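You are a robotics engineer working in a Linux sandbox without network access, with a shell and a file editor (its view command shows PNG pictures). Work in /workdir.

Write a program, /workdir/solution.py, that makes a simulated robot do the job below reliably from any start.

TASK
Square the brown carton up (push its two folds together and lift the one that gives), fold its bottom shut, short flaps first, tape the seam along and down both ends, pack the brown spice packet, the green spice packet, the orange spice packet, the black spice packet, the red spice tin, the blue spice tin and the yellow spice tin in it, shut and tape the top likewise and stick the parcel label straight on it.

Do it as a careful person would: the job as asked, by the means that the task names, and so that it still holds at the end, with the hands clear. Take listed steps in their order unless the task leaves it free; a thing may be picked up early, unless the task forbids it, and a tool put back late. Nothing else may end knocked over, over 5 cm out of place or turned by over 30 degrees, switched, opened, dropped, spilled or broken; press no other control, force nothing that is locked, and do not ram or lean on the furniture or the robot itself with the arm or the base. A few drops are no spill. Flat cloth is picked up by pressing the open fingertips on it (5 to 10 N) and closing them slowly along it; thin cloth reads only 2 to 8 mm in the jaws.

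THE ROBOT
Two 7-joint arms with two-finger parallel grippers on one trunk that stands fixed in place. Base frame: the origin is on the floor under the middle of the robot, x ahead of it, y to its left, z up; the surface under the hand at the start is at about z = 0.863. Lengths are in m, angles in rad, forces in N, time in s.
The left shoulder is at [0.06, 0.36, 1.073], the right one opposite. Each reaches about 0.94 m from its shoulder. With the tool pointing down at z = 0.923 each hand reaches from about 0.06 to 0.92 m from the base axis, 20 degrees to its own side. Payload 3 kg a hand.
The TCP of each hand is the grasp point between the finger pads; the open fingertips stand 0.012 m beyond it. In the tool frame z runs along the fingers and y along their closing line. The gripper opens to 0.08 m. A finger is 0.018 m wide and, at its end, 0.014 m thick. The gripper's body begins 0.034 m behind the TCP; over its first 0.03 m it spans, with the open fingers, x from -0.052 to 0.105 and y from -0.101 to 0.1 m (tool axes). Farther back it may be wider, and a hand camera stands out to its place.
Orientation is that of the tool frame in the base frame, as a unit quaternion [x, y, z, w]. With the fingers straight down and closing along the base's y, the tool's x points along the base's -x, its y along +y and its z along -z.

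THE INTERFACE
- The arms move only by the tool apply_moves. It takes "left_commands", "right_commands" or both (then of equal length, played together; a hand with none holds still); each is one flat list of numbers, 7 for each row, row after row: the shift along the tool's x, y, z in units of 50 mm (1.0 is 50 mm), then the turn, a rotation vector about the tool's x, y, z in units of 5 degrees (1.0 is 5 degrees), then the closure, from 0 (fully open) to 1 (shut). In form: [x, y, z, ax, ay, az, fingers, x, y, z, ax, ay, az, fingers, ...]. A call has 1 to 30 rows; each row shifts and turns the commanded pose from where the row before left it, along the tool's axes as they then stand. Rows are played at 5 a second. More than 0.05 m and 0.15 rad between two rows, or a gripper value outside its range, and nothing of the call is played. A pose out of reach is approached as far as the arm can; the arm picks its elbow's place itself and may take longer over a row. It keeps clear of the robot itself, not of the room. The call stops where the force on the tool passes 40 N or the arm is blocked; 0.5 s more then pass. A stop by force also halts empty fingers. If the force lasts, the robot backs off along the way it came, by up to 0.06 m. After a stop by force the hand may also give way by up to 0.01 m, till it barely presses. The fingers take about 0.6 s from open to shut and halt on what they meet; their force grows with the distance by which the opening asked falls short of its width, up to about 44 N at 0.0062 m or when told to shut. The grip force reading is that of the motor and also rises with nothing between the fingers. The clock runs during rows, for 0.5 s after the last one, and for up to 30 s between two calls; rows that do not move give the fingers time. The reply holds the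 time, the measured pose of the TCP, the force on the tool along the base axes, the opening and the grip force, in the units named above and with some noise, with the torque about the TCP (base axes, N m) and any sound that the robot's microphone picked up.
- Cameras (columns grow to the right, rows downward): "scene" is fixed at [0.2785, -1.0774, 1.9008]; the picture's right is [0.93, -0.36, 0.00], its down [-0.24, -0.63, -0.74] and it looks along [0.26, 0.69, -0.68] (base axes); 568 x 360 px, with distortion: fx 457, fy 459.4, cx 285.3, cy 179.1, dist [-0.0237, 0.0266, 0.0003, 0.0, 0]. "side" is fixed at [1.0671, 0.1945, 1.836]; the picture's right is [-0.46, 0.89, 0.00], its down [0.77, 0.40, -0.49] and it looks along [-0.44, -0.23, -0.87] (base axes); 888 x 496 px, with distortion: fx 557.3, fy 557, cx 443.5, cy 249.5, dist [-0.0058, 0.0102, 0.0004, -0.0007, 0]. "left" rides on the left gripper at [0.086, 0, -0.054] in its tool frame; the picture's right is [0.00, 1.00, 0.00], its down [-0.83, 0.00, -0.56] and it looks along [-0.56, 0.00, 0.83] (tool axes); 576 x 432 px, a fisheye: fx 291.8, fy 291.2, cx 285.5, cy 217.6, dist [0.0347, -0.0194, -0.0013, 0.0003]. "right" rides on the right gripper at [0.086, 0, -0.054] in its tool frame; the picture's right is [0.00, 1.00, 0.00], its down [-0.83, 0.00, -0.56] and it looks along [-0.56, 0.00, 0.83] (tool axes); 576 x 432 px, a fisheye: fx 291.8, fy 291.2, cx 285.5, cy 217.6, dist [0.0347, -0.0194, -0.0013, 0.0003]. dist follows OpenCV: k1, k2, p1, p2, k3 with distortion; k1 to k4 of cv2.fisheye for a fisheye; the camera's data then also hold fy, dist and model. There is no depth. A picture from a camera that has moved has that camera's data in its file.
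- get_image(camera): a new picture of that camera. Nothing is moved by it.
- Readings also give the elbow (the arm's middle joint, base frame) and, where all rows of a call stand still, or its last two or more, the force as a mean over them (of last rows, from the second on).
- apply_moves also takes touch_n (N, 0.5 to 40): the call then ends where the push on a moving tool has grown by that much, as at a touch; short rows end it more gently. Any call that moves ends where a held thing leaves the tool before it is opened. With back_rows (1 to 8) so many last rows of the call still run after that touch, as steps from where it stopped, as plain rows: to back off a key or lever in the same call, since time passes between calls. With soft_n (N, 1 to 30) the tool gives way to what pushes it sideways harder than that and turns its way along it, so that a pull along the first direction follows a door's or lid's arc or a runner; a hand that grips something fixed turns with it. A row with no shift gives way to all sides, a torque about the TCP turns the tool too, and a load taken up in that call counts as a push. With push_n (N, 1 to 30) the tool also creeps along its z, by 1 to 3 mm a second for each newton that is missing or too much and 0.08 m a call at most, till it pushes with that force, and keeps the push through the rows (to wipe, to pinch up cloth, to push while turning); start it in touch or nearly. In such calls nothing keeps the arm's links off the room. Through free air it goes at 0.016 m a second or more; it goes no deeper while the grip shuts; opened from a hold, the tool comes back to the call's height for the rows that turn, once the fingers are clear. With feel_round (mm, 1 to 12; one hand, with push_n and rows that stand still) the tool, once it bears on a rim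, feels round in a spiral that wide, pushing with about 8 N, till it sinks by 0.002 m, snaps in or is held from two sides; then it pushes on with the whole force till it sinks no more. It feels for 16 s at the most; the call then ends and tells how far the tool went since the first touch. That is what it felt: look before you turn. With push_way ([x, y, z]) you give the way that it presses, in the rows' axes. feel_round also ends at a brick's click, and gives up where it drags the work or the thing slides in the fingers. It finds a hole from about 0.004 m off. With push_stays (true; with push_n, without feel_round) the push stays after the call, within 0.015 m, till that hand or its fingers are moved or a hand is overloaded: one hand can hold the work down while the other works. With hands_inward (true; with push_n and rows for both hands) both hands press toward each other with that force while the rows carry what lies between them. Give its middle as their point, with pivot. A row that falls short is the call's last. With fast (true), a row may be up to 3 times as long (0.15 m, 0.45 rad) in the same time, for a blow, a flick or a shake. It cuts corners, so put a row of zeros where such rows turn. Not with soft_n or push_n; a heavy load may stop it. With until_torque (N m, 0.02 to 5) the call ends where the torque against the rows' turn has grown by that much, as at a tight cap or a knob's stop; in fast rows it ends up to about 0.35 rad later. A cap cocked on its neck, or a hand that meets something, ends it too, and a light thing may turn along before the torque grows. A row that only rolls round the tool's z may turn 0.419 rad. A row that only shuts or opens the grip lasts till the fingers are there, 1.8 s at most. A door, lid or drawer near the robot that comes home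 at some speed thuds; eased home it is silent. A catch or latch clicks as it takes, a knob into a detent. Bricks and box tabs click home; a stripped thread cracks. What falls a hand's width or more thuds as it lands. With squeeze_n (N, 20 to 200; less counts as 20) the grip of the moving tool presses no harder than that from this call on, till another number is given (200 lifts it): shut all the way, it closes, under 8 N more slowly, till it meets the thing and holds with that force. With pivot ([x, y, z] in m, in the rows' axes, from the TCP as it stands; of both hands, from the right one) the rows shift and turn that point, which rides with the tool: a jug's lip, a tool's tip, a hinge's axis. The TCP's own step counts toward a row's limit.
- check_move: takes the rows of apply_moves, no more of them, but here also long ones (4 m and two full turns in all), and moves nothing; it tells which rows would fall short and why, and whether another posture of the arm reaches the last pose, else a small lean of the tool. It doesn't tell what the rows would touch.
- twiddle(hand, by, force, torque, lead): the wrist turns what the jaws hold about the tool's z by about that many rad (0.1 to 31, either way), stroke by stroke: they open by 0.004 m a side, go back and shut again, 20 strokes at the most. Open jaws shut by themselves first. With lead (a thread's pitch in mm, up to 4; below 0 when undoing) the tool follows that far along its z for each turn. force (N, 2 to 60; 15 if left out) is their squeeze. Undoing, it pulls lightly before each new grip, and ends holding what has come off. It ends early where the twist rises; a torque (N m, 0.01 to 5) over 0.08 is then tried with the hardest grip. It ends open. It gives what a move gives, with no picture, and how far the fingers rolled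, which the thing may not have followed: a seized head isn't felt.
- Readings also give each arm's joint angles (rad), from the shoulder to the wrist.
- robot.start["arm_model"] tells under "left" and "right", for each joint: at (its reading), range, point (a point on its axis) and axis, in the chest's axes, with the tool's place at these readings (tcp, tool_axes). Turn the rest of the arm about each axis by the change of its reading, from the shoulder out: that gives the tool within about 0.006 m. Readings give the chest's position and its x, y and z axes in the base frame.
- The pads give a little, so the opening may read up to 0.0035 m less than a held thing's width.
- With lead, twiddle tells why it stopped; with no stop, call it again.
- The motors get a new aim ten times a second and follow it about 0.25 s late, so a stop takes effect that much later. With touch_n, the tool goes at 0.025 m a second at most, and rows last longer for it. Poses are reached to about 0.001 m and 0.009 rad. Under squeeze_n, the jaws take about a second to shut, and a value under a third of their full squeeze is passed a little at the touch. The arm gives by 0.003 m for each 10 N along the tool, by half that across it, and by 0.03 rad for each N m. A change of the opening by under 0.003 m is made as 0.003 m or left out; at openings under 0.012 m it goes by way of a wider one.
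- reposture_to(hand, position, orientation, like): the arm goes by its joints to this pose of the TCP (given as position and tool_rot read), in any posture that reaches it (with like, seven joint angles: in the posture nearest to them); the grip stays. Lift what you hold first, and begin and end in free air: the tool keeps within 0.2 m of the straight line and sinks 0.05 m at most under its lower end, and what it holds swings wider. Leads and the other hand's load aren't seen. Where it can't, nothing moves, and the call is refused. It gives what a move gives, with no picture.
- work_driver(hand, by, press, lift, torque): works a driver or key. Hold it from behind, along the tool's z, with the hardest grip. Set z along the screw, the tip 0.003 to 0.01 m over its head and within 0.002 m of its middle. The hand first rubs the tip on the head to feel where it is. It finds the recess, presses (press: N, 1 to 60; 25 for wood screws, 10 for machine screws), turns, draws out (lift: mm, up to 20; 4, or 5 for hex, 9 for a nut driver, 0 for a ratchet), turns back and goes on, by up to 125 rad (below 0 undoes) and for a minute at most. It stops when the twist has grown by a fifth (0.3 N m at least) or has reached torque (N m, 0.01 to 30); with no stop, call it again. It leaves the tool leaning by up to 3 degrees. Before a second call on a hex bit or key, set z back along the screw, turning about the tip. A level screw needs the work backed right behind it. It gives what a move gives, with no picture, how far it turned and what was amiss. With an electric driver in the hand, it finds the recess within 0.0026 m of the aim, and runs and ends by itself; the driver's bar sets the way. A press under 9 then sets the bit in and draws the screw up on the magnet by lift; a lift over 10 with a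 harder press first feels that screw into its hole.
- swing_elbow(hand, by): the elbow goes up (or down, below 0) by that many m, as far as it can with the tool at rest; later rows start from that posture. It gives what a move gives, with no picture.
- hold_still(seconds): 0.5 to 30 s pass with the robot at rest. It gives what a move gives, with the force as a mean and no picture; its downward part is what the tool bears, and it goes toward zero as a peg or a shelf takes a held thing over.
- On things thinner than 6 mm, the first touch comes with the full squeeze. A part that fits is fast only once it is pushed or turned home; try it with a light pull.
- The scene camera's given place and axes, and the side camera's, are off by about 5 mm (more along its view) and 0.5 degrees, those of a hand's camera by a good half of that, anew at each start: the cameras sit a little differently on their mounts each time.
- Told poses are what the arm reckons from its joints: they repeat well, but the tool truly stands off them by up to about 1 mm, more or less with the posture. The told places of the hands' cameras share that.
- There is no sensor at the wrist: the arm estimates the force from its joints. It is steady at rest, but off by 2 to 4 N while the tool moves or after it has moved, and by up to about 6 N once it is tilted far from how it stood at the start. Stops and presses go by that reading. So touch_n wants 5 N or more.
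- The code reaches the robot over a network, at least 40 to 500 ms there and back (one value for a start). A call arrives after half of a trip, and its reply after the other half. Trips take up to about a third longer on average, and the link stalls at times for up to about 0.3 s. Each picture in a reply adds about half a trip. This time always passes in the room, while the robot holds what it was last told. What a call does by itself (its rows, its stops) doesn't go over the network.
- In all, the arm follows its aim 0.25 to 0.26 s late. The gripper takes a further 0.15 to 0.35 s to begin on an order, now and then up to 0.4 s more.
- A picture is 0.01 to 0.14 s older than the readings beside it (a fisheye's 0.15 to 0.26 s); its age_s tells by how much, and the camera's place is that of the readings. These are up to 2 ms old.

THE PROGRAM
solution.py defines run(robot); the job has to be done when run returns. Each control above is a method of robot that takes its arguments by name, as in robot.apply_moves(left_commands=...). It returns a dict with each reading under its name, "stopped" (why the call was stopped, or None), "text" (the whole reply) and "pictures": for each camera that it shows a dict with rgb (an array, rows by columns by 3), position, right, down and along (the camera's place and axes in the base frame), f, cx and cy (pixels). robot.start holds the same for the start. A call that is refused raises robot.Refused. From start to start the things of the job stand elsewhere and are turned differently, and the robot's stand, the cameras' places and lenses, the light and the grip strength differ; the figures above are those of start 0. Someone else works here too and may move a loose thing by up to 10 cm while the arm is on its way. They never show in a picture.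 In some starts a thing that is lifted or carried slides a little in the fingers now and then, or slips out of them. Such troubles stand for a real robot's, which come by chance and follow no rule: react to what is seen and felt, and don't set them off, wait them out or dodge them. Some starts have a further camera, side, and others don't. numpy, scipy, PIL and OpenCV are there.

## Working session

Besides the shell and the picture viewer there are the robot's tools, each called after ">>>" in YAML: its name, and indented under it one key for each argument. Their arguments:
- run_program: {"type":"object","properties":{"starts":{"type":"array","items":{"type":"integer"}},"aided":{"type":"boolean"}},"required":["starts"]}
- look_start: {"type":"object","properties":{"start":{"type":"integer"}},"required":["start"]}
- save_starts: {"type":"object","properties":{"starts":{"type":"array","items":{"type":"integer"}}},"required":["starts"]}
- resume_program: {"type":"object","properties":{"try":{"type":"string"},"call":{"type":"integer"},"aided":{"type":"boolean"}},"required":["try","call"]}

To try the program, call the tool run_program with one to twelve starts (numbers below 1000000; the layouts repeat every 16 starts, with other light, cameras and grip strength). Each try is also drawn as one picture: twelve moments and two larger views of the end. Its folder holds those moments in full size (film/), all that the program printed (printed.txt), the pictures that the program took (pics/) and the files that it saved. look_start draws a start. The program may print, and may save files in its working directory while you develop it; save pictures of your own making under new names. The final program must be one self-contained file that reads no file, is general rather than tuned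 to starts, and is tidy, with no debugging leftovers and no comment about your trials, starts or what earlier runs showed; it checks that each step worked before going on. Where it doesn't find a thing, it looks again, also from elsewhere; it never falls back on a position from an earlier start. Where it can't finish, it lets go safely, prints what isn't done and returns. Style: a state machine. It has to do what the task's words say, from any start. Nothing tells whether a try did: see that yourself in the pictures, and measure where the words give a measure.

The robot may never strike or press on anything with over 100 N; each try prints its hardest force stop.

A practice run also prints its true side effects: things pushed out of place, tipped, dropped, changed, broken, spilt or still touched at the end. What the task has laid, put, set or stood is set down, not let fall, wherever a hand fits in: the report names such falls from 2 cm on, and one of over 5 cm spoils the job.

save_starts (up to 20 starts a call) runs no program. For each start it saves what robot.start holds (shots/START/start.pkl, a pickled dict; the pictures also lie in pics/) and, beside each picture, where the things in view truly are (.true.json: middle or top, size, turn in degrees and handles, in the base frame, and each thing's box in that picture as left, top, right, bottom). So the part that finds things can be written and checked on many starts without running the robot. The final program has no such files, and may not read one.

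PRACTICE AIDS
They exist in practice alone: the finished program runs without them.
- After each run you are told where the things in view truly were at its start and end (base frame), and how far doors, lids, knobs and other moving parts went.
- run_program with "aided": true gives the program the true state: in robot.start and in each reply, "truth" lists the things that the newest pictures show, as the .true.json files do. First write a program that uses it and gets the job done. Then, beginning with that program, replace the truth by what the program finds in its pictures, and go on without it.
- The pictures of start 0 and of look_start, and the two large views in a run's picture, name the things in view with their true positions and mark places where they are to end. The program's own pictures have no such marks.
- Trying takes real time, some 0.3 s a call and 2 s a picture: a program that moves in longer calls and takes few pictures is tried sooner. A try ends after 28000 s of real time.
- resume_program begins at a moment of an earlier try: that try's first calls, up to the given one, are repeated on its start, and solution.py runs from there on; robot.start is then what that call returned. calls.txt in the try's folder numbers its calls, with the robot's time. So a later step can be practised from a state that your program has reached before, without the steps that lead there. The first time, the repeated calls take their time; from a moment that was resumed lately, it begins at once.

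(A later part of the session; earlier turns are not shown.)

```bash
cd /workdir; wc -l dev/*.py; cat dev/a_motion.py
```

```text
  170 dev/a_motion.py
  240 dev/b_sight.py
   43 dev/base0.py
  177 dev/c_room.py
   38 dev/cam.py
  580 dev/d_job.py
   21 dev/data.py
   53 dev/kin.py
   22 dev/lay.py
    3 dev/lib.py
   60 dev/mock.py
   15 dev/mont.py
   34 dev/ov.py
    8 dev/res.py
   12 dev/sum.py
   89 dev/z_dev.py
 1565 total
import functools
import itertools
import math
import numpy as np
import cv2
from scipy.optimize import least_squares, minimize
from scipy.spatial.transform import Rotation

X, Y, Z = np.eye(3)
HANDS = ("left", "right")
SIDE = {"left": 1, "right": -1}
TABLE = 0.863


def sind(a):
    return math.sin(math.radians(a))


def cosd(a):
    return math.cos(math.radians(a))


def unit(v):
    v = np.asarray(v, float)
    return v / np.linalg.norm(v)


def turn(axis, deg):
    return Rotation.from_rotvec(unit(axis) * math.radians(deg)).as_matrix()


def tool(along, camera):
    """Tool axes with the fingers pointing along `along` and the camera on the side `camera`."""
    z = unit(along)
    x = unit(np.asarray(camera, float) - z * np.dot(camera, z))
    return np.column_stack([x, np.cross(z, x), z])


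def down(yaw=0.0, pitch=0.0):
    return turn(Z, yaw) @ turn(Y, -pitch) @ tool(-Z, -X)


SHOULDER = {"left": np.array([0.06, 0.36, 1.073]), "right": np.array([0.06, -0.36, 1.073])}


def wrap(deg, middle=0.0, period=360.0):
    return (deg - middle + period / 2) % period - period / 2 + middle


def heading(v):
    return math.degrees(math.atan2(v[1], v[0]))


def easy_yaw(hand, p):
    """The yaw at which the last joint stands in the middle of its range."""
    return heading(p - SHOULDER[hand]) + (-45 if hand == "left" else 45)


def split(hand, p, R):
    """A pose as seven numbers that can be blended without passing the wrist's limit: place, tilt and yaw."""
    axis = np.cross(-Z, R[:, 2])
    tilt = axis / max(np.linalg.norm(axis), 1e-9) * math.acos(np.clip(-R[2, 2], -1, 1))
    camera = Rotation.from_rotvec(-tilt).apply(R[:, 0])
    return np.array([*p, *tilt, wrap(heading(-camera), easy_yaw(hand, p))])


def join(v):
    return np.array(v[:3]), Rotation.from_rotvec(v[3:6]).as_matrix() @ down(v[6])


def duration(a, b, speed, spin):
    """Seconds from one pose to another. Near the table the hand sinks slowly enough to stop in time."""
    sinking = (a[0][2] - b[0][2]) / 0.08 if b[0][2] < TABLE + 0.25 else 0
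    return max(np.linalg.norm(b[0] - a[0]) / speed, Rotation.from_matrix(a[1].T @ b[1]).magnitude() / spin, sinking)


class Trouble(Exception):
    """A step did not go as planned."""


class Arms:
    """Plays paths on one or both hands and keeps track of what they were last told.

    A path is a list of steps (position, axes, opening); what is None or left out stays as it is."""

    def __init__(self, robot):
        self.robot, self.last = robot, robot.start
        self.told_opening = {h: min(self.opening(h), 0.08) for h in HANDS}
        self.aim = {h: self.pose(h) for h in HANDS}
        self.heard = ""

    def pose(self, hand):
        return np.array(self.last[hand + "_position"], float), Rotation.from_quat(self.last[hand + "_tool_rot"]).as_matrix()

    def force(self, hand):
        return np.array(self.last[hand + "_ft_force"], float)

    def opening(self, hand):
        return self.last[hand + "_opening"]

    def filled(self, hand, path):
        steps = [(*self.aim[hand], self.told_opening[hand])]
        for step in path:
            steps.append(tuple(old if new is None else new for old, new in itertools.zip_longest(steps[-1], step)))
        return [(np.asarray(p, float), R, opening) for p, R, opening in steps]

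    def move(self, speed=0.15, spin=0.65, **options):
        """Plays the paths given as left= and right=. Tells whether a touch that was asked for ended them."""
        paths = {h: self.filled(h, options.pop(h)) for h in HANDS if h in options}
        rows = {h: [] for h in paths}
        for legs in zip(*(zip(path, path[1:]) for path in paths.values())):
            n = max(1, math.ceil(5 * max(duration(a, b, speed, spin) for a, b in legs) - 1e-6))
            for h, ((p, R, _), (q, Q, opening)) in zip(paths, legs):
                step = Rotation.from_matrix(R.T @ Q).as_rotvec() / n
                for _ in range(n):
                    rows[h].append([*(R.T @ (q - p) / n / 0.05), *np.degrees(step) / 5, np.clip(1 - opening / 0.08, 0, 1)])
                    R = R @ Rotation.from_rotvec(step).as_matrix()
        for i in range(0, len(rows[next(iter(rows))]), 30):
            self.last = self.robot.apply_moves(**{h + "_commands": np.ravel(rows[h][i:i + 30]).tolist() for h in rows}, **options)
            self.heard += " ".join(line for line in self.last["text"].splitlines() if "heard" in line)
            if self.last["stopped"]:
                break
        stopped = self.last["stopped"]
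        short = "push_n" not in options and any(np.linalg.norm(self.pose(h)[0] - path[-1][0]) > 0.02 for h, path in paths.items())
        for h, path in paths.items():
            self.aim[h] = self.pose(h) if stopped or short or "push_n" in options else path[-1][:2]
            self.told_opening[h] = path[-1][2]
        if stopped and "as much as was asked" in stopped:
            return True
        if stopped or short:
            raise Trouble(stopped or "a pose was out of reach")
        return False

    def wait(self, seconds):
        self.last = self.robot.hold_still(seconds=seconds)

    def sweep(self, poses, keys, speed=0.15, spin=0.65, **options):
        """Moves through `keys`; `poses` turns the numbers of a key, or any blend of two, into a step for each hand."""
        keys = np.array(keys, float).reshape(len(keys), -1)
        steps = [poses(*keys[0])]
        for a, b in zip(keys, keys[1:]):
            fine = [poses(*key) for key in np.linspace(a, b, 9)]
            seconds = 8 * max(duration(u[h], v[h], speed, spin) for u, v in zip(fine, fine[1:]) for h in u)
            steps += [poses(*key) for key in np.linspace(a, b, max(1, math.ceil(seconds * 5.05)) + 1)[1:]]
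        return self.move(speed, spin, **{h: [step[h] for step in steps] for h in steps[0]}, **options)

    def travel(self, speed=0.22, spin=0.72, **paths):
        """Like move, for free air: turns each hand the way round that its wrist allows, and lets it settle."""
        keys = np.hstack([[[*split(h, p, R), opening] for p, R, opening in self.filled(h, [*path, (), ()])] for h, path in paths.items()])
        self.sweep(lambda *v: {h: (*join(v[8 * i:8 * i + 7]), v[8 * i + 7]) for i, h in enumerate(paths)}, keys, speed, spin)

    def press(self, hand, way, newtons, rows=8):
        """Pushes along `way` and keeps that push until the hand is next moved."""
        self.move(**{hand: [()] * rows}, push_n=newtons, push_way=(self.aim[hand][1].T @ unit(way)).tolist(), push_stays=True)

    def raise_elbow(self, hand):
        """An elbow that has sagged inward would be in the other arm's way."""
        p, R = self.pose(hand)
        inward = SIDE[hand] * unit(np.cross(p - 0.21 * R[:, 2] - SHOULDER[hand], Z))
        if (self.last[hand + "_elbow"] - SHOULDER[hand]) @ inward > 0.05:
            self.last = self.robot.swing_elbow(hand=hand, by=0.15)

    def trim(self, *hands):
        """In free air: takes out whatever lies between where the hands were told to be and where they are."""
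        goals = {h: [self.aim[h]] * 2 for h in hands}
        self.aim.update({h: self.pose(h) for h in hands})
        self.move(**goals)

    def shut(self, *hands, newtons=200):
        self.move(**{h: [(None, None, 0.0)] * 5 for h in hands}, squeeze_n=newtons)
```

```bash
cd /workdir; cat dev/b_sight.py
```

```text
# ---------------------------------------------------------------- the shapes of things

HALF_L, HALF_W, FLAP = 0.122, 0.0875, 0.085
ITEMS = ("brown", "green", "orange", "black", "red", "blue", "yellow")
TINS = ITEMS[4:]


def block(x0, x1, y0, y1, z0, z1):
    return np.array([(x, y, z) for z in (z0, z1) for x in (x0, x1) for y in (y0, y1)], float)


def drum(x, y, r, z0, z1):
    return np.array([(x + r * cosd(a), y + r * sind(a), z) for z in (z0, z1) for a in range(0, 360, 20)])


def drawing(*corners):
    """A drawing on the leaning page of the leaflet, from its corners as (sideways, height)."""
    return np.array([(h / 2, -u, h) for u, h in corners])


# A thing is a list of convex parts, each with its colour, in the thing's own axes and above the table.
SHAPES = {
    **{name: [(name, block(-0.035, 0.035, -0.022, 0.022, 0, 0.038))] for name in ITEMS[:4]},
    **{name: [(name, drum(0, 0, 0.0235, 0.008, 0.039))] for name in TINS},
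    "flat": [("card", block(-0.206, 0.206, -0.1355, 0.1355, 0, 0.01))],
    "gun": [("red", drum(0.1315, 0.027, 0.036, 0.054, 0.055)), ("red", block(-0.067, 0.067, -0.011, 0.011, 0.016, 0.042))],
    "feeder": [("dark", block(-0.028, 0.08, -0.059, 0.059, 0, 0.074)), ("print", block(-0.057, 0.057, -0.038, 0.038, 0.075, 0.075))],
    "leaflet": [("ink", drawing((-0.146, 0.055), (-0.113, 0.082), (-0.05, 0.062), (-0.052, 0.035), (-0.085, 0.013), (-0.144, 0.033))),
                ("ink", drawing((0.054, 0.014), (0.054, 0.076), (0.151, 0.076), (0.151, 0.014))),
                ("ink", drawing((-0.097, 0.142), (-0.065, 0.158), (-0.005, 0.14), (-0.006, 0.115), (-0.035, 0.097), (-0.094, 0.118)))],
}


def lying_tube(angle):
    """The opened carton on its side, about the middle of its lower wall, with its narrow walls at that angle."""
    corners = block(-0.1233, 0.1233, -0.1355, 0.1355, 0, 1)
    return [("card", corners * [1, 1, 0.007 + 0.171 * sind(angle)] + 0.171 * cosd(angle) * corners[:, 2:] * X)]


def standing(height, angle):
    """The upright carton, with its upper long flaps hinged at that height and folded in by that angle."""
    ridge, top = 0.088 - FLAP * sind(angle), height + FLAP * cosd(angle) + 0.001
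    return [("card", np.vstack([block(-0.1205, 0.1205, -0.087, 0.087, height - 0.101, height),
                                block(-0.121, 0.121, -0.079, 0.079, 0, height if angle else top),
                                block(-0.112, 0.112, -0.088, 0.088, 0, height), block(-0.112, 0.112, -ridge, ridge, top, top)]))]


def placed(points, pose):
    """Points of a thing in the base frame, for its pose (x, y, yaw)."""
    c, s = cosd(pose[2]), sind(pose[2])
    return np.asarray(points, float) @ [[c, s, 0], [-s, c, 0], [0, 0, 1]] + [pose[0], pose[1], TABLE]


# ---------------------------------------------------------------- sight

# Hue, its spread, and the saturation from which a colour counts in full.
HUES = {"brown": (19, 5, 0.48), "green": (96, 22, 0.33), "orange": (31, 5, 0.6), "red": (1, 8, 0.48),
        "blue": (220, 20, 0.42), "yellow": (48, 7, 0.68), "card": (29, 10, 0.3), "ink": (26, 14, 0.28)}
CELL = 0.004
AREA = np.stack(np.meshgrid(np.arange(0.15, 1.15, CELL), np.arange(-0.85, 0.65, CELL), [TABLE], indexing="ij"), -1)[:, :, 0]


def ramp(v, none, full):
    return np.clip((v - none) / (full - none), 0, 1)


class View:
    """A picture of a hand camera, with its colours taken relative to those of the bare table."""

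    def __init__(self, picture, hand, opening, mount):
        self.picture, self.hand = picture, hand
        self.remount(mount)
        rgb = cv2.GaussianBlur(np.float32(picture["rgb"]), (0, 0), 0.8)
        row, column = np.indices(rgb.shape[:2]) - np.array([picture["cy"], picture["cx"]])[:, None, None]
        aside = abs(column) - 1180 * opening
        finger = (row > 64) & (aside > -10) & (aside < 58 + 1.1 * (row - 64))
        self.hidden = finger | (row > 155) | (np.hypot(row, column) > 1.07 * picture["f"])
        self.maps = {}

        bare = self.sample(rgb, AREA[40:190:3, 70:295:3]).reshape(-1, 3)
        bare = bare[~np.isnan(bare[:, 0])]
        bare = bare[bare.min(1) >= 0.8 * bare.max(1)] if len(bare) > 200 else rgb.reshape(-1, 3)
        white = np.median(bare[bare[:, 1] >= np.median(bare[:, 1])], axis=0)
        self.hue, saturation, self.value = cv2.split(cv2.cvtColor(np.float32(rgb / white), cv2.COLOR_RGB2HSV))
        self.saturation = saturation * self.value / (self.value + 0.04)

    def remount(self, mount):
        """Corrects the camera's told place by a shift and a small turn in its own axes."""
        told = np.array([self.picture[k] for k in ("right", "down", "along")], float)
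        self.eye = self.picture["position"] + mount[:3] @ told
        self.axes = Rotation.from_rotvec(mount[3:]).as_matrix().T @ told
        self.plans = {}

    def cast(self, points):
        """The places on the table that these points hide."""
        return self.eye + (points - self.eye) * ((self.eye[2] - TABLE) / np.maximum(self.eye[2] - points[:, 2:], 0.01))

    def sample(self, image, points):
        """What a picture-sized array holds where the points show, and NaN where they don't."""
        x, y, z = np.moveaxis((points - self.eye) @ self.axes.T, -1, 0)
        c, r = self.picture, np.maximum(np.hypot(x, y), 1e-9)
        angle = np.minimum(np.arctan2(r, z), 1.3)
        scale = angle * np.polyval([*c["dist"][::-1], 1], angle ** 2) / r
        u, v = np.float32(x * scale * c["f"] + c["cx"]), np.float32(y * scale * c["fy"] + c["cy"])
        values = cv2.remap(image, u, v, cv2.INTER_LINEAR, borderMode=cv2.BORDER_REPLICATE)
        values[cv2.remap(self.hidden.view(np.uint8), u, v, cv2.INTER_NEAREST, borderValue=1) > 0] = np.nan
        return values

    def likeness(self, colour):
        """From 0 to 1 for each pixel."""
        if colour not in self.maps:
            if colour in HUES:
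                hue, spread, full = HUES[colour]
                like = np.exp(-0.5 * (wrap(self.hue - hue) / spread) ** 2) * ramp(self.saturation, 0.05, full)
                like = like * (ramp(self.saturation, 0.75, 0.5) if colour == "card" else 1)
            elif colour in ("black", "dark"):
                like = ramp(self.value, 0.75, 0.4) * ramp(self.saturation, 0.45, 0.25)
                like = cv2.morphologyEx(like, cv2.MORPH_CLOSE, np.ones((7, 7))) if colour == "black" else like
            elif colour == "pale":
                like = ramp(self.value, 0.35, 0.6) * ramp(self.saturation, 0.28, 0.12)
            else:
                like = 1 - self.likeness("dark")
            self.maps[colour] = np.float32(like)
        return self.maps[colour]

    def contrast(self, colour, corners, reach):
        """Round the outline of a convex part: by how much more of its colour there is just inside than just outside."""
        ahead = corners.mean(0) - self.eye
        plane = tool(ahead, self.axes[0])[:, :2]
        rays = corners - self.eye
        flat = rays @ plane * (ahead @ ahead / np.maximum(rays @ ahead, 1e-3))[:, None]
        hull = flat[cv2.convexHull(np.float32(flat), returnPoints=False)[:, 0]]
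        edges = np.roll(hull, -1, axis=0) - hull
        lengths = np.linalg.norm(edges, axis=1) + 1e-9
        ends = np.cumsum(lengths)
        along = (np.arange(90) + 0.5) / 90 * ends[-1]
        k = np.searchsorted(ends, along)
        way = edges[k] / lengths[k, None]
        points = hull[k] + way * (along - ends[k] + lengths[k])[:, None]
        offsets = reach * np.array([-7, -5, -3, -1, 1, 3, 5, 7])[:, None, None] / 8
        values = self.sample(self.likeness(colour), self.eye + ahead + (points + offsets * way[:, ::-1] * [1, -1]) @ plane.T)
        steps = values[:4].mean(0) - values[4:].mean(0)
        return steps[~np.isnan(steps)]


def plan(views, colour, height):
    """A map, seen from above, of where a colour shows at some height over the table."""
    for v in views:
        if (colour, height) not in v.plans:
            v.plans[colour, height] = v.sample(v.likeness(colour), AREA + height * Z)
    maps = np.array([v.plans[colour, height] for v in views])
    return np.nansum(maps, axis=0) / np.maximum((~np.isnan(maps)).sum(0), 1).astype(np.float32)


def agreement(views, parts, pose, reach=0.005):
    """How well a thing at that pose explains the pictures: near 1 at best, near 0 where it is not there or not in sight."""
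    steps = np.concatenate([v.contrast(colour, placed(corners, pose), reach) for colour, corners in parts for v in views])
    return float(steps.sum() / max(len(steps), 45 * len(parts)))


def refine(views, parts, pose, spread=0.012):
    """The pose near this one that explains the pictures best, and its agreement."""
    size = max(np.ptp(np.vstack([c for _, c in parts])[:, :2], axis=0)) / 2
    for reach in np.geomspace(spread, 0.005, 2 if spread < 0.02 else 3):
        simplex = np.vstack([pose, pose + np.diag([reach, reach, math.degrees(reach / size)]) * 0.6])
        best = minimize(lambda p: -agreement(views, parts, p, reach), pose, method="Nelder-Mead",
                        options={"initial_simplex": simplex, "xatol": 0.1, "fatol": 0.001, "maxfev": 90})
        pose = best.x
    return pose, -best.fun


def search(views, parts, yaws, where):
    """The best pose for a thing among the cells `where`, and its agreement."""
    scores = []
    for yaw in yaws:
        total = 0
        for colour, corners in parts:
            cells = placed(corners, (0, 0, yaw))[:, 1::-1] / CELL
            n = int(abs(cells).max()) + 6
            inside = cv2.fillConvexPoly(np.zeros((2 * n + 1, 2 * n + 1), np.float32), cv2.convexHull(np.int32(np.round(cells + n))), 1)
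            round_it = cv2.dilate(inside, np.ones((7, 7))) - inside
            height = round(float(corners[:, 2].max() if len(corners) > 6 else corners[:, 2].mean()), 3)
            total = total + cv2.filter2D(plan(views, colour, height), -1, inside / inside.sum() - round_it / round_it.sum())
        scores.append(total)
    best, found = np.where(where, np.max(scores, axis=0), -9), []
    while len(found) < (2 if any(a > 0.25 for _, a in found) else 8):
        i, j = np.unravel_index(np.argmax(best), best.shape)
        starts = [np.array([*AREA[i, j, :2], yaw]) for yaw in yaws]
        found.append(refine(views, parts, max(starts, key=lambda pose: agreement(views, parts, pose, 0.012))))
        best[max(i - 10, 0):i + 11, max(j - 10, 0):j + 11] = -9
    return max(found, key=lambda f: f[1])


def find_mounts(views):
    """How the two cameras truly sit on the hands: so that all views agree on where the table's pattern lies."""
    step = 0.0015
    cells = np.stack(np.meshgrid(np.arange(0.25, 0.95, step), np.arange(-0.6, 0.45, step), [TABLE], indexing="ij"), -1)[:, :, 0]
    patterns, bare = [], []
    for v in views:
        value = np.nan_to_num(v.sample(v.value, cells)) + 0.01
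        patterns.append(np.uint8(np.clip(128 + 400 * (value / cv2.GaussianBlur(value, (0, 0), 8) - 1), 0, 255)))
        bare.append(cv2.erode(np.uint8(v.sample(v.likeness("pale"), cells) > 0.5), np.ones((25, 25))))
    pairs = []
    for a, b in itertools.combinations(range(len(views)), 2):
        here = cv2.goodFeaturesToTrack(patterns[a], 40, 0.1, 25, mask=bare[a] & bare[b], blockSize=15)
        if here is not None:
            there, found, _ = cv2.calcOpticalFlowPyrLK(patterns[a], patterns[b], here, None, winSize=(27, 27), maxLevel=2)
            ends = [cells[0, 0] + step * p[found > 0] @ np.array([Y, X]) for p in (here, there)]
            pairs.append([(views[k], (p - views[k].eye) @ views[k].axes.T) for k, p in zip((a, b), ends)])

    def misfit(sigmas):
        mounts = dict(zip(HANDS, sigmas.reshape(2, 6) * np.repeat([0.003, 0.005], 3)))
        for v in views:
            v.remount(mounts[v.hand])
        gaps = [np.subtract(*(v.cast(v.eye + rays @ v.axes) for v, rays in pair))[:, :2].ravel() for pair in pairs]
        return np.concatenate([sigmas, *(g / 0.001 for g in gaps)]), mounts

    return misfit(least_squares(lambda s: misfit(s)[0], np.zeros(12), loss="cauchy").x)[1]


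def table_edges(views):
    """The x of the table's near edge and the y of its left edge."""
    pale = np.max([np.nan_to_num(v.sample(v.likeness("pale"), AREA)) for v in views], axis=0) > 0.9
    x, y = AREA[:, 0, 0], AREA[0, :, 1]
    near = x[(pale[:, abs(y - 0.05) < 0.3].mean(1) < 0.3) & (x < 0.34)]
    left = y[(pale[abs(x - 0.55) < 0.22].mean(0) < 0.3) & (y > 0.3)]
    return max(near, default=0.25), min(left, default=0.5)


def slotted_end(views, pose):
    """The flat carton's pose, turned so that its x runs from the narrow upper wall to the wide one."""
    slots = np.array([(-0.033, y, 0.009) for y in np.linspace(0.06, 0.125, 8) for y in (y, -y)])

    def shade(yaw):
        across = placed(slots, (*pose[:2], yaw)) + np.linspace(-0.008, 0.008, 9)[:, None, None] * (turn(Z, yaw) @ X)
        values = np.hstack([v.sample(v.value, across) for v in views])
        return np.nanmean(values.min(0) / values.max(0))
    return np.array([*pose[:2], wrap(min((pose[2], pose[2] + 180), key=shade), -90)])
```

```bash
cd /workdir; cat dev/c_room.py
```

```text
# ---------------------------------------------------------------- room to move

# The bulk of a thing: upright boxes with rounded corners, as (x0, x1, y0, y1, top, radius) in its own axes.
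BULK = {
    **{name: [(-0.035, 0.035, -0.022, 0.022, 0.038, 0)] for name in ITEMS[:4]},
    **{name: [(-0.024, 0.024, -0.024, 0.024, 0.039, 0.024)] for name in TINS},
    "gun": [(-0.067, 0.09, -0.012, 0.012, 0.044, 0), (0.0785, 0.1845, -0.026, 0.08, 0.055, 0.053), (0.16, 0.25, -0.046, 0.004, 0.056, 0.012)],
    "feeder": [(-0.028, 0.08, -0.059, 0.059, 0.076, 0), (-0.057, 0.057, -0.038, 0.038, 0.076, 0)],
    "leaflet": [(h / 2 - 0.02, 0.19, -0.21, 0.21, h, 0) for h in np.linspace(0.038, 0.266, 7)],
    "flat": [(-0.206, 0.206, -0.1355, 0.1355, 0.01, 0)],
    "open": [(-0.127, 0.127, -0.092, 0.092, 0.192, 0)],
}


def distance(points, bulk, pose):
    """From each point to a thing of that bulk and pose; below zero inside it. Poses may be given as arrays."""
    c, s = np.cos(np.radians(pose[2])), np.sin(np.radians(pose[2]))
    dx, dy = points[..., 0] - pose[0], points[..., 1] - pose[1]
    x, y, least = c * dx + s * dy, c * dy - s * dx, np.inf
    for x0, x1, y0, y1, top, radius in bulk:
        u, v = abs(x - (x0 + x1) / 2) - (x1 - x0) / 2 + radius, abs(y - (y0 + y1) / 2) - (y1 - y0) / 2 + radius
        beside = np.hypot(np.maximum(u, 0), np.maximum(v, 0)) + np.minimum(np.maximum(u, v), 0) - radius
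        least = np.minimum(least, np.maximum(beside, points[..., 2] - TABLE - top))
    return least


def lattice(x0, x1, y0, y1, z0, z1, step=0.018):
    sides = [np.linspace(a, b, math.ceil((b - a) / step) + 1) for a, b in ((x0, x1), (y0, y1), (z0, z1))]
    return np.array(list(itertools.product(*sides)))


@functools.cache
def outline(name):
    points = np.vstack([lattice(*part[:4], 0, 0, 0.006) for part in BULK[name]])
    return points[abs(distance(points, BULK[name], (0, 0, 0))) < 0.003]


def rim(name, pose):
    """Points round the foot of a thing."""
    return placed(outline(name), pose)


PALM = np.vstack([lattice(-0.013, 0.013, -0.1, 0.1, -0.034, -0.034), lattice(-0.021, 0.021, -0.1, 0.1, -0.105, -0.06),
                  lattice(-0.052, -0.052, -0.016, 0.016, -0.085, -0.041), lattice(0.075, 0.105, -0.015, 0.015, -0.085, -0.047),
                  *(drum(0, 0, 0.047, z, z - 0.025) for z in (-0.105, -0.155))])


def hand_points(hand, p, R, opening):
    """Points on a hand and on the wrist's housing, which stands out toward the shoulder."""
    fingers = [(x, k * (opening / 2 + y), z) for x in (-0.009, 0.009) for k in (-1, 1) for y, z in ((0, 0.012), (0.014, 0.012), (0.019, -0.012), (0.026, -0.03))]
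    back = R.T @ (SHOULDER[hand] - p)
    housing = placed(lattice(0.05, 0.13, -0.13, 0.13, -0.16, -0.16, 0.03), (0, 0, heading(back))) - TABLE * Z
    return p + np.vstack([fingers, PALM, housing]) @ R.T


def in_reach(hand, p, R):
    wrist = p - 0.21 * R[:, 2] - SHOULDER[hand]
    along = wrist @ R[:, 2]
    turned = split(hand, p, R)[6] - easy_yaw(hand, p)
    return math.hypot(np.linalg.norm(wrist - along * R[:, 2]) - 0.088, along) < 0.708 and abs(turned) < 153


def reachable(hand, p, R):
    """This position, drawn toward the shoulder as far as it takes to reach it."""
    way = unit((SHOULDER[hand] - p) * [1, 1, 0])
    return next((p + back * way for back in np.arange(0, 0.3, 0.01) if in_reach(hand, p + back * way, R)), p)


# Where the arms do each part of the work with ease, as the carton's pose.
STAND_AT, SHUT_AT, PACK_AT = (0.5, 0.0, 90.0), (0.535, 0.02, 170.0), (0.52, -0.05, 143.0)
TURNING = [(-0.158, 0.158, -0.158, 0.158, 1, 0.158)]
SQUARING = [(-0.212, 0.212, -0.142, 0.142, 1, 0), (-0.24, 0.24, -0.046, 0.046, 1, 0)]
FIXED = ("gun", "feeder", "leaflet")
GRASP_HEIGHT, LANE_OFFSET = 0.026, 0.009


class Room:
    """Where things stand on the table, and where that leaves space to work."""

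    def __init__(self):
        self.at, self.edges = {}, (0.25, 0.5)

    def items(self):
        return [name for name in ITEMS if name in self.at]

    def clearance(self, points, **changes):
        """How near some points come to any thing; `changes` gives other poses for things, or None to leave them out."""
        return min(distance(points, BULK[name], pose).min() for name, pose in {**self.at, **changes}.items() if pose is not None)

    def space_for(self, p, R, opening, **changes):
        """The left hand's clearance as it comes along its fingers to this pose; below zero where it can't get there."""
        if not (in_reach("left", p, R) and in_reach("left", p - 0.08 * R[:, 2], R)):
            return -1.0
        points = np.vstack([hand_points("left", p - back * R[:, 2], R, opening) for back in (0, 0.03)])
        return min(self.clearance(points, **changes), 2 * (points[:, 2].min() - TABLE))

    def grasp(self, name, pose, for_packing, **changes):
        """The left hand's best pose and opening for taking an item, or None."""
        tin, best = name in TINS, (-np.inf, None)
        if for_packing:
            ways = itertools.product(range(0, 360, 15 if tin else 180), (0,), (0,), (0 if tin else LANE_OFFSET,))
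        else:
            ways = itertools.product(range(0, 360, 15) if tin else (0, 25, 90, 155, 180, 205, 270, 335),
                                     (0, 10, -10, 20, -20, 30, -30, 40, -40), (0, 10, -10), (0,) if tin else (0, 0.02, -0.02))
        for twist, pitch, roll, offset in ways:
            R, askew = down(pose[2] + twist, pitch) @ turn(X, roll), 0 if tin else abs(wrap(twist, 0, 180))
            opening = 0.066 if tin else 0.08 if askew else 0.062
            p = placed((0, 0, GRASP_HEIGHT), pose) - offset * turn(Z, pose[2] + twist) @ X
            effort = abs(pitch) / 3000 + abs(roll) / 1000 + abs(offset) / 4 + (0.012 if askew else 0)
            effort += abs(wrap(pose[2] + twist - easy_yaw("left", p))) / 50000
            if 0.016 - effort > best[0] and not (askew and offset):
                space = self.space_for(p, R, opening, **{name: None, **changes})
                if space > 0.004 and min(space, 0.016) - effort > best[0]:
                    best = min(space, 0.016) - effort, (p, R, opening)
        return best[1]

    def first_to_shift(self, name):
        """The item itself if there is a grasp for it, or else the neighbour that is in the way of one."""
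        others = [other for other in self.items() if other != name]
        if self.grasp(name, self.at[name], False):
            return name
        grasp = self.grasp(name, self.at[name], False, **dict.fromkeys(others))
        if grasp is None:
            return None
        return min(others, key=lambda other: distance(hand_points("left", *grasp), BULK[other], self.at[other]).min())

    @staticmethod
    def leeway(points, path):
        """How far some points keep from the flat carton on this path, and from the work that follows."""
        turning = min(distance(points, TURNING, at).min() for at in (STAND_AT, SHUT_AT, PACK_AT))
        if path is None:
            return turning
        return min(turning, distance(points, SQUARING, path[-1]).min(), distance(points[:, None], BULK["flat"], path.T).min() - 0.008)

    def parking(self, name, grasp, path):
        """A pose out of the way at which an item so grasped can be set down and later taken up, and the hand's pose for it."""
        (near, left), old, spots = self.edges, self.at[name], []
        for x, y, yaw in itertools.product(np.arange(near + 0.08, 0.73, 0.02), np.arange(left - 0.05, 0.1, -0.02), (0,) if name in TINS else (0, 45, 90, 135)):
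            points = rim(name, (x, y, yaw))
            space = min(self.clearance(points, **{name: None, "flat": None}), self.leeway(points, path) + 0.02)
            if space > 0.015 and self.leeway(points, path) > 0.008 and math.dist((x, y), old[:2]) > 0.04:
                spots.append((min(space, 0.045) - 0.02 * math.dist((x, y), old[:2]), (x, y, yaw)))
        for _, (x, y, yaw) in sorted(spots, reverse=True):
            if self.grasp(name, (x, y, yaw), True, open=self.at.get("open", PACK_AT), flat=None):
                for twist in sorted(wrap(yaw - old[2] + np.arange(0, 360, 30 if name in TINS else 180)), key=abs):
                    p, R = turn(Z, twist) @ (grasp[0] - [*old[:2], 0]) + [x, y, 0], turn(Z, twist) @ grasp[1]
                    if self.space_for(p, R, grasp[2], **{name: None}) > 0.008:
                        return np.array([x, y, yaw]), p, R
        return None

    def squaring_room(self, pose):
        """The least space between the fixed things and the carton or the right hand while it is squared there."""
        e = turn(Z, pose[2]) @ X
        hands = [hand_points("right", placed((x, 0, 0.015), pose), turn(np.cross(Z, e), -6) @ tool(-Z, e), 0.05) for x in (0.205, 0.226)]
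        return min(distance(np.vstack([*hands, rim("flat", pose)]), BULK[name], self.at[name]).min() for name in FIXED)

    def slide_path(self):
        """The flat carton's way to a pose at which it can be squared, clear of the fixed things and of most items."""
        start, t = self.at["flat"], np.linspace(0, 1, 15)[:, None]
        if 0.575 < start[0] < 0.64 and -0.12 < start[1] < 0.1 and -109 < start[2] < -78 and self.squaring_room(start) > 0.006:
            return start[None]
        fixed = np.vstack([rim(name, self.at[name]) for name in FIXED])[::2, None]
        rims = [rim(name, self.at[name])[::2] for name in self.items()]
        wanted = np.minimum(distance(fixed, BULK["flat"], start).min() - 0.002 + 0.08 * t[:, 0], 0.018)
        best = (np.inf, None)
        for goal in itertools.product((0.59, 0.61, 0.625), np.arange(-0.1, 0.09, 0.02), (-103, -94, -85)):
            if self.squaring_room(goal) > 0.016:
                lost = [self.leeway(r, np.array([goal])) < 0.008 for r in rims]
                for bow in itertools.product((0, -0.03, 0.03, -0.06), (0, 0.03, -0.03, 0.06), (0,)):
                    path = start + (goal - start) * np.hstack([t, t, t * t * (3 - 2 * t)]) + np.sin(np.pi * t) ** 0.7 * bow
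                    cost = 3 * np.linalg.norm(np.diff(path * [1, 1, 0.002], axis=0), axis=1).sum() + abs(goal[1])
                    if cost + sum(lost) < best[0] and (distance(fixed, BULK["flat"], path.T).min(0) >= wanted).all():
                        cost += sum(gone or self.leeway(r, path) < 0.008 for r, gone in zip(rims, lost))
                        best = min(best, (cost, path), key=lambda b: b[0])
        return best[1]
```

```bash
cd /workdir; sed -n 1,300p dev/d_job.py
```

```text
# ---------------------------------------------------------------- poses of the hands at the carton

# The height of the upper long creases: bottom up on the open top flaps, and upright on the shut bottom.
CREASE = {"bottom": 0.187, "top": 0.103}
GUN_GRIP, GUN_TOOL, ROLLER = np.array([0.067, 0.0, 0.025]), down(0, 13), np.array([0.2355, -0.032, 0.029])


class Box:
    """The standing carton. Its seam runs along d, toward the left hand's end; s points to the left hand's side."""

    def __init__(self, pose, height):
        self.pose, self.height = np.array(pose, float), height
        self.d = turn(Z, pose[2]) @ X
        self.s = np.cross(self.d, Z)

    def at(self, along, across, up):
        """A point measured from the middle of the opening."""
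        return placed((along, -across, self.height + up), self.pose)

    def pinch(self, k, up):
        """Fingers astride the upper edge of a short flap."""
        return self.at(k * HALF_L, 0, FLAP - 0.004 + up), tool(-Z, k * self.s)

    def short_flap(self, k, inside, up):
        """Open hand at one end, with its inner fingertip that far inside the wall and over the crease."""
        tilt = 0 if k > 0 else np.interp(up, [0.05, 0.1], [0, 14])
        R = tool(-Z * cosd(tilt) + k * self.d * sind(tilt), k * self.s)
        inward = R[:, 1] * np.sign(R[:, 1] @ (-k * self.d))
        return self.at(k * (HALF_L - inside), 0, up - 0.0035) - 0.047 * inward - 0.012 * R[:, 2], R, 0.08

    def long_flap(self, k, inside, up, along=0.0):
        """Open hand at one side, with both fingertips that far inside the wall and over the crease."""
        R = tool(-Z * cosd(30) - k * self.s * sind(30), k * self.s)
        return self.at(along, k * (HALF_W - inside), up) - R @ [-0.009, 0, 0.012], R, 0.08

    def astride(self, up, opening):
        """One fingertip on each long flap, near the left hand's end of the seam."""
        R = tool(-Z * cosd(20) - self.d * sind(20), self.d)
        return self.at(0.075, 0, up) - R @ [0.009, 0, 0.012], R, opening

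    def roller(self, along, up, lean):
        """The hand that has the gun's roller there on the seam's line, with the handle leading by `lean`."""
        ex, ey = -Z * cosd(lean) - self.d * sind(lean), -self.d * cosd(lean) + Z * sind(lean)
        G = np.column_stack([ex, ey, np.cross(ex, ey)])
        return self.at(along, 0, up) + G @ (GUN_GRIP - ROLLER), G @ GUN_TOOL

    def ends(self):
        """Places from which each hand's camera sees one end wall and the top."""
        return {h: (self.at(0.225 * k, 0.2 * k, 0.15), self.pose[2] + 35 + 90 * k, 45) for h, k in SIDE.items()}

    def tape_seen(self, near, far):
        """Every 2 cm up one end, along the seam and down the other: by how much the colour is stronger there than beside it."""
        def gain(view, along, up):
            across = np.array([[self.at(along, s, up) for s in row] for row in ((-0.012, -0.004, 0.004, 0.012), (-0.05, -0.04, 0.04, 0.05))])
            on, beside = view.sample(view.saturation, across).mean(1)
            return np.nan_to_num(on - beside)
        return ([gain(far, -0.1235, up) for up in (-0.03, -0.012)] + [gain(near, 0.1235, up) for up in (-0.012, -0.03)]
                + [max(gain(view, along, 0.003) for view in (far, near)) for along in np.linspace(-0.11, 0.11, 12)])

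    def flank(self, k, gap, height, roll, tilt):
        """Open fingertips against a long wall, at that height over the table."""
        R = tool(-k * self.s, turn(self.s, roll) @ -Z) @ turn(Y, tilt)
        return self.at(0, k * (0.089 + gap + 0.009 * abs(sind(tilt))), height - self.height) - 0.012 * R[:, 2], R, 0.08

    def inside(self, lane, along, height, tilt=0.0):
        """The hand within the carton, in one of the two lanes that its camera leaves it."""
        return self.at(along, lane * 0.027, height - self.height), tool(-Z * cosd(tilt) + self.d * sind(tilt), -lane * self.s)


def camera_pose(eye, yaw, pitch):
    """The hand's pose for a camera at `eye` whose clear view is centred that far from straight down."""
    R = down(yaw, pitch - 20)
    return eye - R @ [0.086, 0, -0.054], R


def pinching(tip, way, pitch):
    """A hand whose fingertips meet there, one over the other, pointing along `way` and down."""
    R = tool(way * cosd(pitch) - Z * sind(pitch), np.cross(Z, way))
    return tip - 0.012 * R[:, 2], R


# ---------------------------------------------------------------- the job

# Places of the cameras, each as (eye, yaw, pitch).
LOOKOUTS = [
    {"left": ((0.40, 0.24, 1.33), 0, 3), "right": ((0.40, -0.28, 1.33), 0, 3)},
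    {"left": ((0.62, 0.20, 1.29), 0, 22), "right": ((0.58, -0.40, 1.29), 0, 16)},
    {"left": ((0.55, 0.36, 1.29), -100, 11), "right": ((0.55, -0.42, 1.29), 100, 11)},
    {"left": ((0.72, 0.42, 1.25), -60, 12), "right": ((0.50, -0.58, 1.27), 20, 20)},
]
BESIDE = {"left": ((0.53, 0.31, 1.33), -90, 42), "right": ((0.53, -0.31, 1.33), 90, 42)}
SEEN = 0.14
# For each item in turn: its lane, the end that it goes to, and how far from the middle its inner side is pushed.
SLOTS = {"brown": (1, -1, 0.07), "green": (1, 1, 0.073), "orange": (1, 1, 0.029), "black": (1, 0, 0),
         "red": (-1, -1, 0.066), "blue": (-1, 1, 0.066), "yellow": (-1, 0, 0)}


class Job:
    """Each state does one step, checks it and names the next. A state that meets trouble is begun again."""

    def __init__(self, robot):
        self.robot, self.arms, self.room = robot, Arms(robot), Room()
        self.mounts = dict.fromkeys(HANDS, np.zeros(6))
        self.side, self.box, self.packed, self.attempt = "bottom", None, [], 0

    def run(self, state="survey"):
        while state != "done":
            try:
                state, self.attempt = getattr(self, state)(), 0
            except (Trouble, self.robot.Refused) as trouble:
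                print(f"{state}: {trouble}")
                self.attempt += 1
                self.let_go()
                if self.attempt > 3:
                    print(f"Not done: the step '{state}' and all that follows it.")
                    return

    def both(self, path, **options):
        return self.arms.move(**{h: path(k) for h, k in SIDE.items()}, **options)

    def let_go(self):
        raise SystemExit

    # ------------------------------------------------------------ looking

    def view(self, hand):
        picture = self.robot.get_image(camera=hand)["pictures"][hand]
        return View(picture, hand, self.arms.opening(hand), self.mounts[hand])

    def look(self, places):
        self.arms.travel(**{h: [(*camera_pose(*place), 0.08)] for h, place in places.items()})
        views = [self.view(h) for h in places]
        for h in places:
            self.arms.raise_elbow(h)
        return views

    def find_items(self, views):
        """Notes where the unpacked items are, and returns those that the views don't show."""
        near, left = self.room.edges
        where = (AREA[..., 0] > near + 0.04) & (AREA[..., 1] < left - 0.015) & (AREA[..., 1] > -0.3)
        for name in {*FIXED, "open"} & set(self.room.at):
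            where &= distance(AREA, BULK[name], self.room.at[name]) > 0.01
        missing = []
        for name in ITEMS[len(self.packed):]:
            pose, score = search(views, SHAPES[name], [0] if name in TINS else range(0, 180, 20), where)
            if score > SEEN:
                self.room.at[name] = pose
            else:
                missing.append(name)
        return missing

    def refind_items(self):
        views = []
        for places in LOOKOUTS:
            views += self.look({"left": places["left"]})
            if len(views) > 1 and not (missing := self.find_items(views)):
                return
        raise Trouble("can't find: " + ", ".join(missing))

    def find_carton(self, shapes, near, first=BESIDE):
        """The pose of the carton and the key of the shape that fits it best."""
        self.views = views = []
        for places in (first, LOOKOUTS[0]):
            views += self.look(places)
            fits = [(*refine(views, shape, np.array(near, float), 0.03), key) for key, shape in shapes.items()]
            if max(fit[1] for fit in fits) < 2 * SEEN:
                where = np.linalg.norm(AREA[..., :2] - near[:2], axis=-1) < 0.2
                fits += [(*search(views, shape, near[2] + np.arange(-45, 46, 9), where), key) for key, shape in shapes.items()]
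            pose, score, key = max(fits, key=lambda fit: fit[1])
            if score > 1.5 * SEEN:
                return pose, key
        raise Trouble("can't find the carton")

    def find_box(self, *angles, first=BESIDE):
        """Measures the standing carton anew, and returns the one of these angles that its long flaps are nearest to."""
        height = CREASE[self.side]
        pose, angle = self.find_carton({angle: standing(height, angle) for angle in angles}, self.box.pose, first)
        self.box, self.room.at["open"] = Box(pose, height), pose
        return angle

    def survey(self):
        room, views = self.room, []
        for places in LOOKOUTS:
            views += self.look(places)
            if len(views) < 6:
                continue
            self.mounts = find_mounts(views)
            room.edges = near, left = table_edges(views)
            table = (AREA[..., 0] > near + 0.06) & (AREA[..., 1] < left)
            missing = []
            for name, yaws, where in (("flat", range(0, 180, 6), table), ("gun", range(0, 360, 10), table),
                                      ("feeder", range(-45, 46, 10), table & (AREA[..., 1] < -0.2)),
                                      ("leaflet", range(-40, 41, 5), table & (AREA[..., 0] > 0.6))):
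                room.at[name], score = search(views, SHAPES[name], yaws, where)
                missing += [name] if score < 1.3 * SEEN else []
            missing += self.find_items(views)
            if not missing:
                room.at["flat"] = slotted_end(views, room.at["flat"])
                room.edges = near, min(left, max(room.at[name][1] for name in ITEMS) + 0.1)
                return "clear"
        raise Trouble("can't find: " + ", ".join(missing))

    # ------------------------------------------------------------ handling items

    def above(self, p, R, height):
        return reachable("left", np.array([*p[:2], TABLE + height]), R), R

    def pick(self, name, for_packing):
        """Takes an item up with the left hand, and returns the grasp."""
        arms, room = self.arms, self.room
        p, R, opening = room.grasp(name, room.at[name], for_packing)
        arms.travel(left=[(*self.above(p - 0.1 * R[:, 2], R, 0.25), opening), (p - 0.08 * R[:, 2],)])
        pose, score = refine([self.view("left")], SHAPES[name], room.at[name])
        if score < SEEN or math.dist(pose[:2], room.at[name][:2]) > 0.015:
            raise Trouble(f"the {name} item is not where it was")
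        twist = turn(Z, 0 if name in TINS else wrap(pose[2] - room.at[name][2], 0, 180))
        p, R = twist @ (p - [*room.at[name][:2], 0]) + [*pose[:2], 0], twist @ R
        room.at[name] = np.array([*pose[:2], room.at[name][2] + heading(twist @ X)])
        arms.aim["left"] = arms.pose("left")
        arms.move(left=[(p - 0.07 * R[:, 2], R), (p - 0.04 * R[:, 2],)])
        if arms.move(left=[(p,)], touch_n=8):
            raise Trouble(f"the hand met something on its way to the {name} item")
        self.view("left")
        arms.shut("left", newtons=20)
        if arms.opening("left") < 0.03:
            raise Trouble(f"the {name} item is not in the fingers")
        arms.move(left=[(p - 0.08 * R[:, 2],)], speed=0.08)
        return p, R, opening

    def park(self, name, path=None):
        """Sets an item, or the neighbour that keeps the hand from it, out of the way."""
        arms, room = self.arms, self.room
        name = room.first_to_shift(name)
        if name is None or room.parking(name, room.grasp(name, room.at[name], False), path) is None:
            raise Trouble("there is no room to shift an item")
        grasp = self.pick(name, False)
        pose, p, R = room.parking(name, grasp, path)
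        height, hover = 0.25 if "open" in room.at else 0.105, p - 0.08 * R[:, 2]
        arms.travel(left=[self.above(*arms.aim["left"], height), self.above(hover, grasp[1], height), self.above(hover, R, height), (hover,), (p - 0.03 * R[:, 2],)])
        arms.move(left=[(p + 0.001 * Z,)], touch_n=8)
        arms.move(left=[(None, None, grasp[2])] * 4 + [(hover,), self.above(hover, R, 0.25)])
        room.at[name] = pose

    # ------------------------------------------------------------ from the flat carton to the standing one

    def clear(self):
        """Shifts one item that is in the way of the work, or that could not be packed from where it lies."""
        room = self.room
        if self.attempt:
            self.refind_items()
        self.path = room.slide_path()
        if self.path is None:
            raise Trouble("there is no room to square the carton")
        for name in ITEMS:
            alone = {**dict.fromkeys(ITEMS), "flat": None, "open": PACK_AT}
            if room.leeway(rim(name, room.at[name]), self.path) < (0.008 if len(self.path) > 1 else 0) or not room.grasp(name, room.at[name], True, **alone):
                self.park(name, self.path)
                return "clear"
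        return "slide" if len(self.path) > 1 else "square"

    def find_flat(self):
        self.room.at["flat"] = self.find_carton({0: SHAPES["flat"]}, self.room.at["flat"])[0]
        return self.room.at["flat"]

    def slide(self):
        """Draws the flat carton along its path under two fingertips."""
        arms, start = self.arms, self.room.at["flat"]
        if self.attempt or math.dist(self.find_flat()[:2], start[:2]) > 0.008:
            self.find_flat()
            return "clear"
        yaw = wrap(self.path[:, 2].mean() + 90, 70, 180) - self.path[:, 2].mean()
        steps = [(placed((0, 0, 0.0255), pose), down(pose[2] + yaw)) for pose in self.path]
        arms.travel(right=[(steps[0][0] + 0.15 * Z, steps[0][1], 0.08), (steps[0][0] + 0.02 * Z,)])
        if not arms.move(right=[(steps[0][0] - 0.012 * Z,)], touch_n=6):
            raise Trouble("the hand did not meet the flat carton")
        level = (arms.aim["right"][0][2] - steps[0][0][2]) * Z
        arms.move(right=[()] * 3 + [(p + level, R) for p, R in steps[1:]] + [()] * 2, speed=0.06, spin=0.3, push_n=10)
        arms.move(right=[(arms.aim["right"][0] + 0.15 * Z,)])
        self.room.at["flat"] = self.path[-1]
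        self.find_flat()
        return "clear"

    def square(self):
        """Pushes the two folds together and lifts the one that gives, then bends the creases so that it stays open."""
        arms, flat = self.arms, self.find_flat()
        if len(self.room.slide_path()) > 1:
            return "clear"
        e = turn(Z, flat[2]) @ X
        middle, across = placed((-0.0045, 0, 0), flat), np.cross(Z, e)

        def folds(angle, bite, up=0.0):
            """The hands at the folds for that angle of the walls. Late on, the left fold is lifted to leave its hand room."""
            lift, lean, early = (np.interp(angle, (2, 47, 62, 80, 100, 128), values) for values in
                                 ((0, 0.003, 0.018, 0.05, 0.082, 0.118), (0, 0, 12, 21, 33, 52), (1, 1, 0.5, 0, 0, 0)))
            rock = math.degrees(math.asin(lift / 0.2395))
            left = (0.0375 - 0.2395 * cosd(rock) - 0.012 * cosd(lean) + bite) * e
            left[2] = max(lift + 0.0035 - 0.012 * sind(lean), 0.0135 + min(lift, 0.0015) + 0.009 * sind(lean))
            right = (0.0495 + 0.171 * cosd(angle - rock) - 0.0054 * early - bite) * e
```

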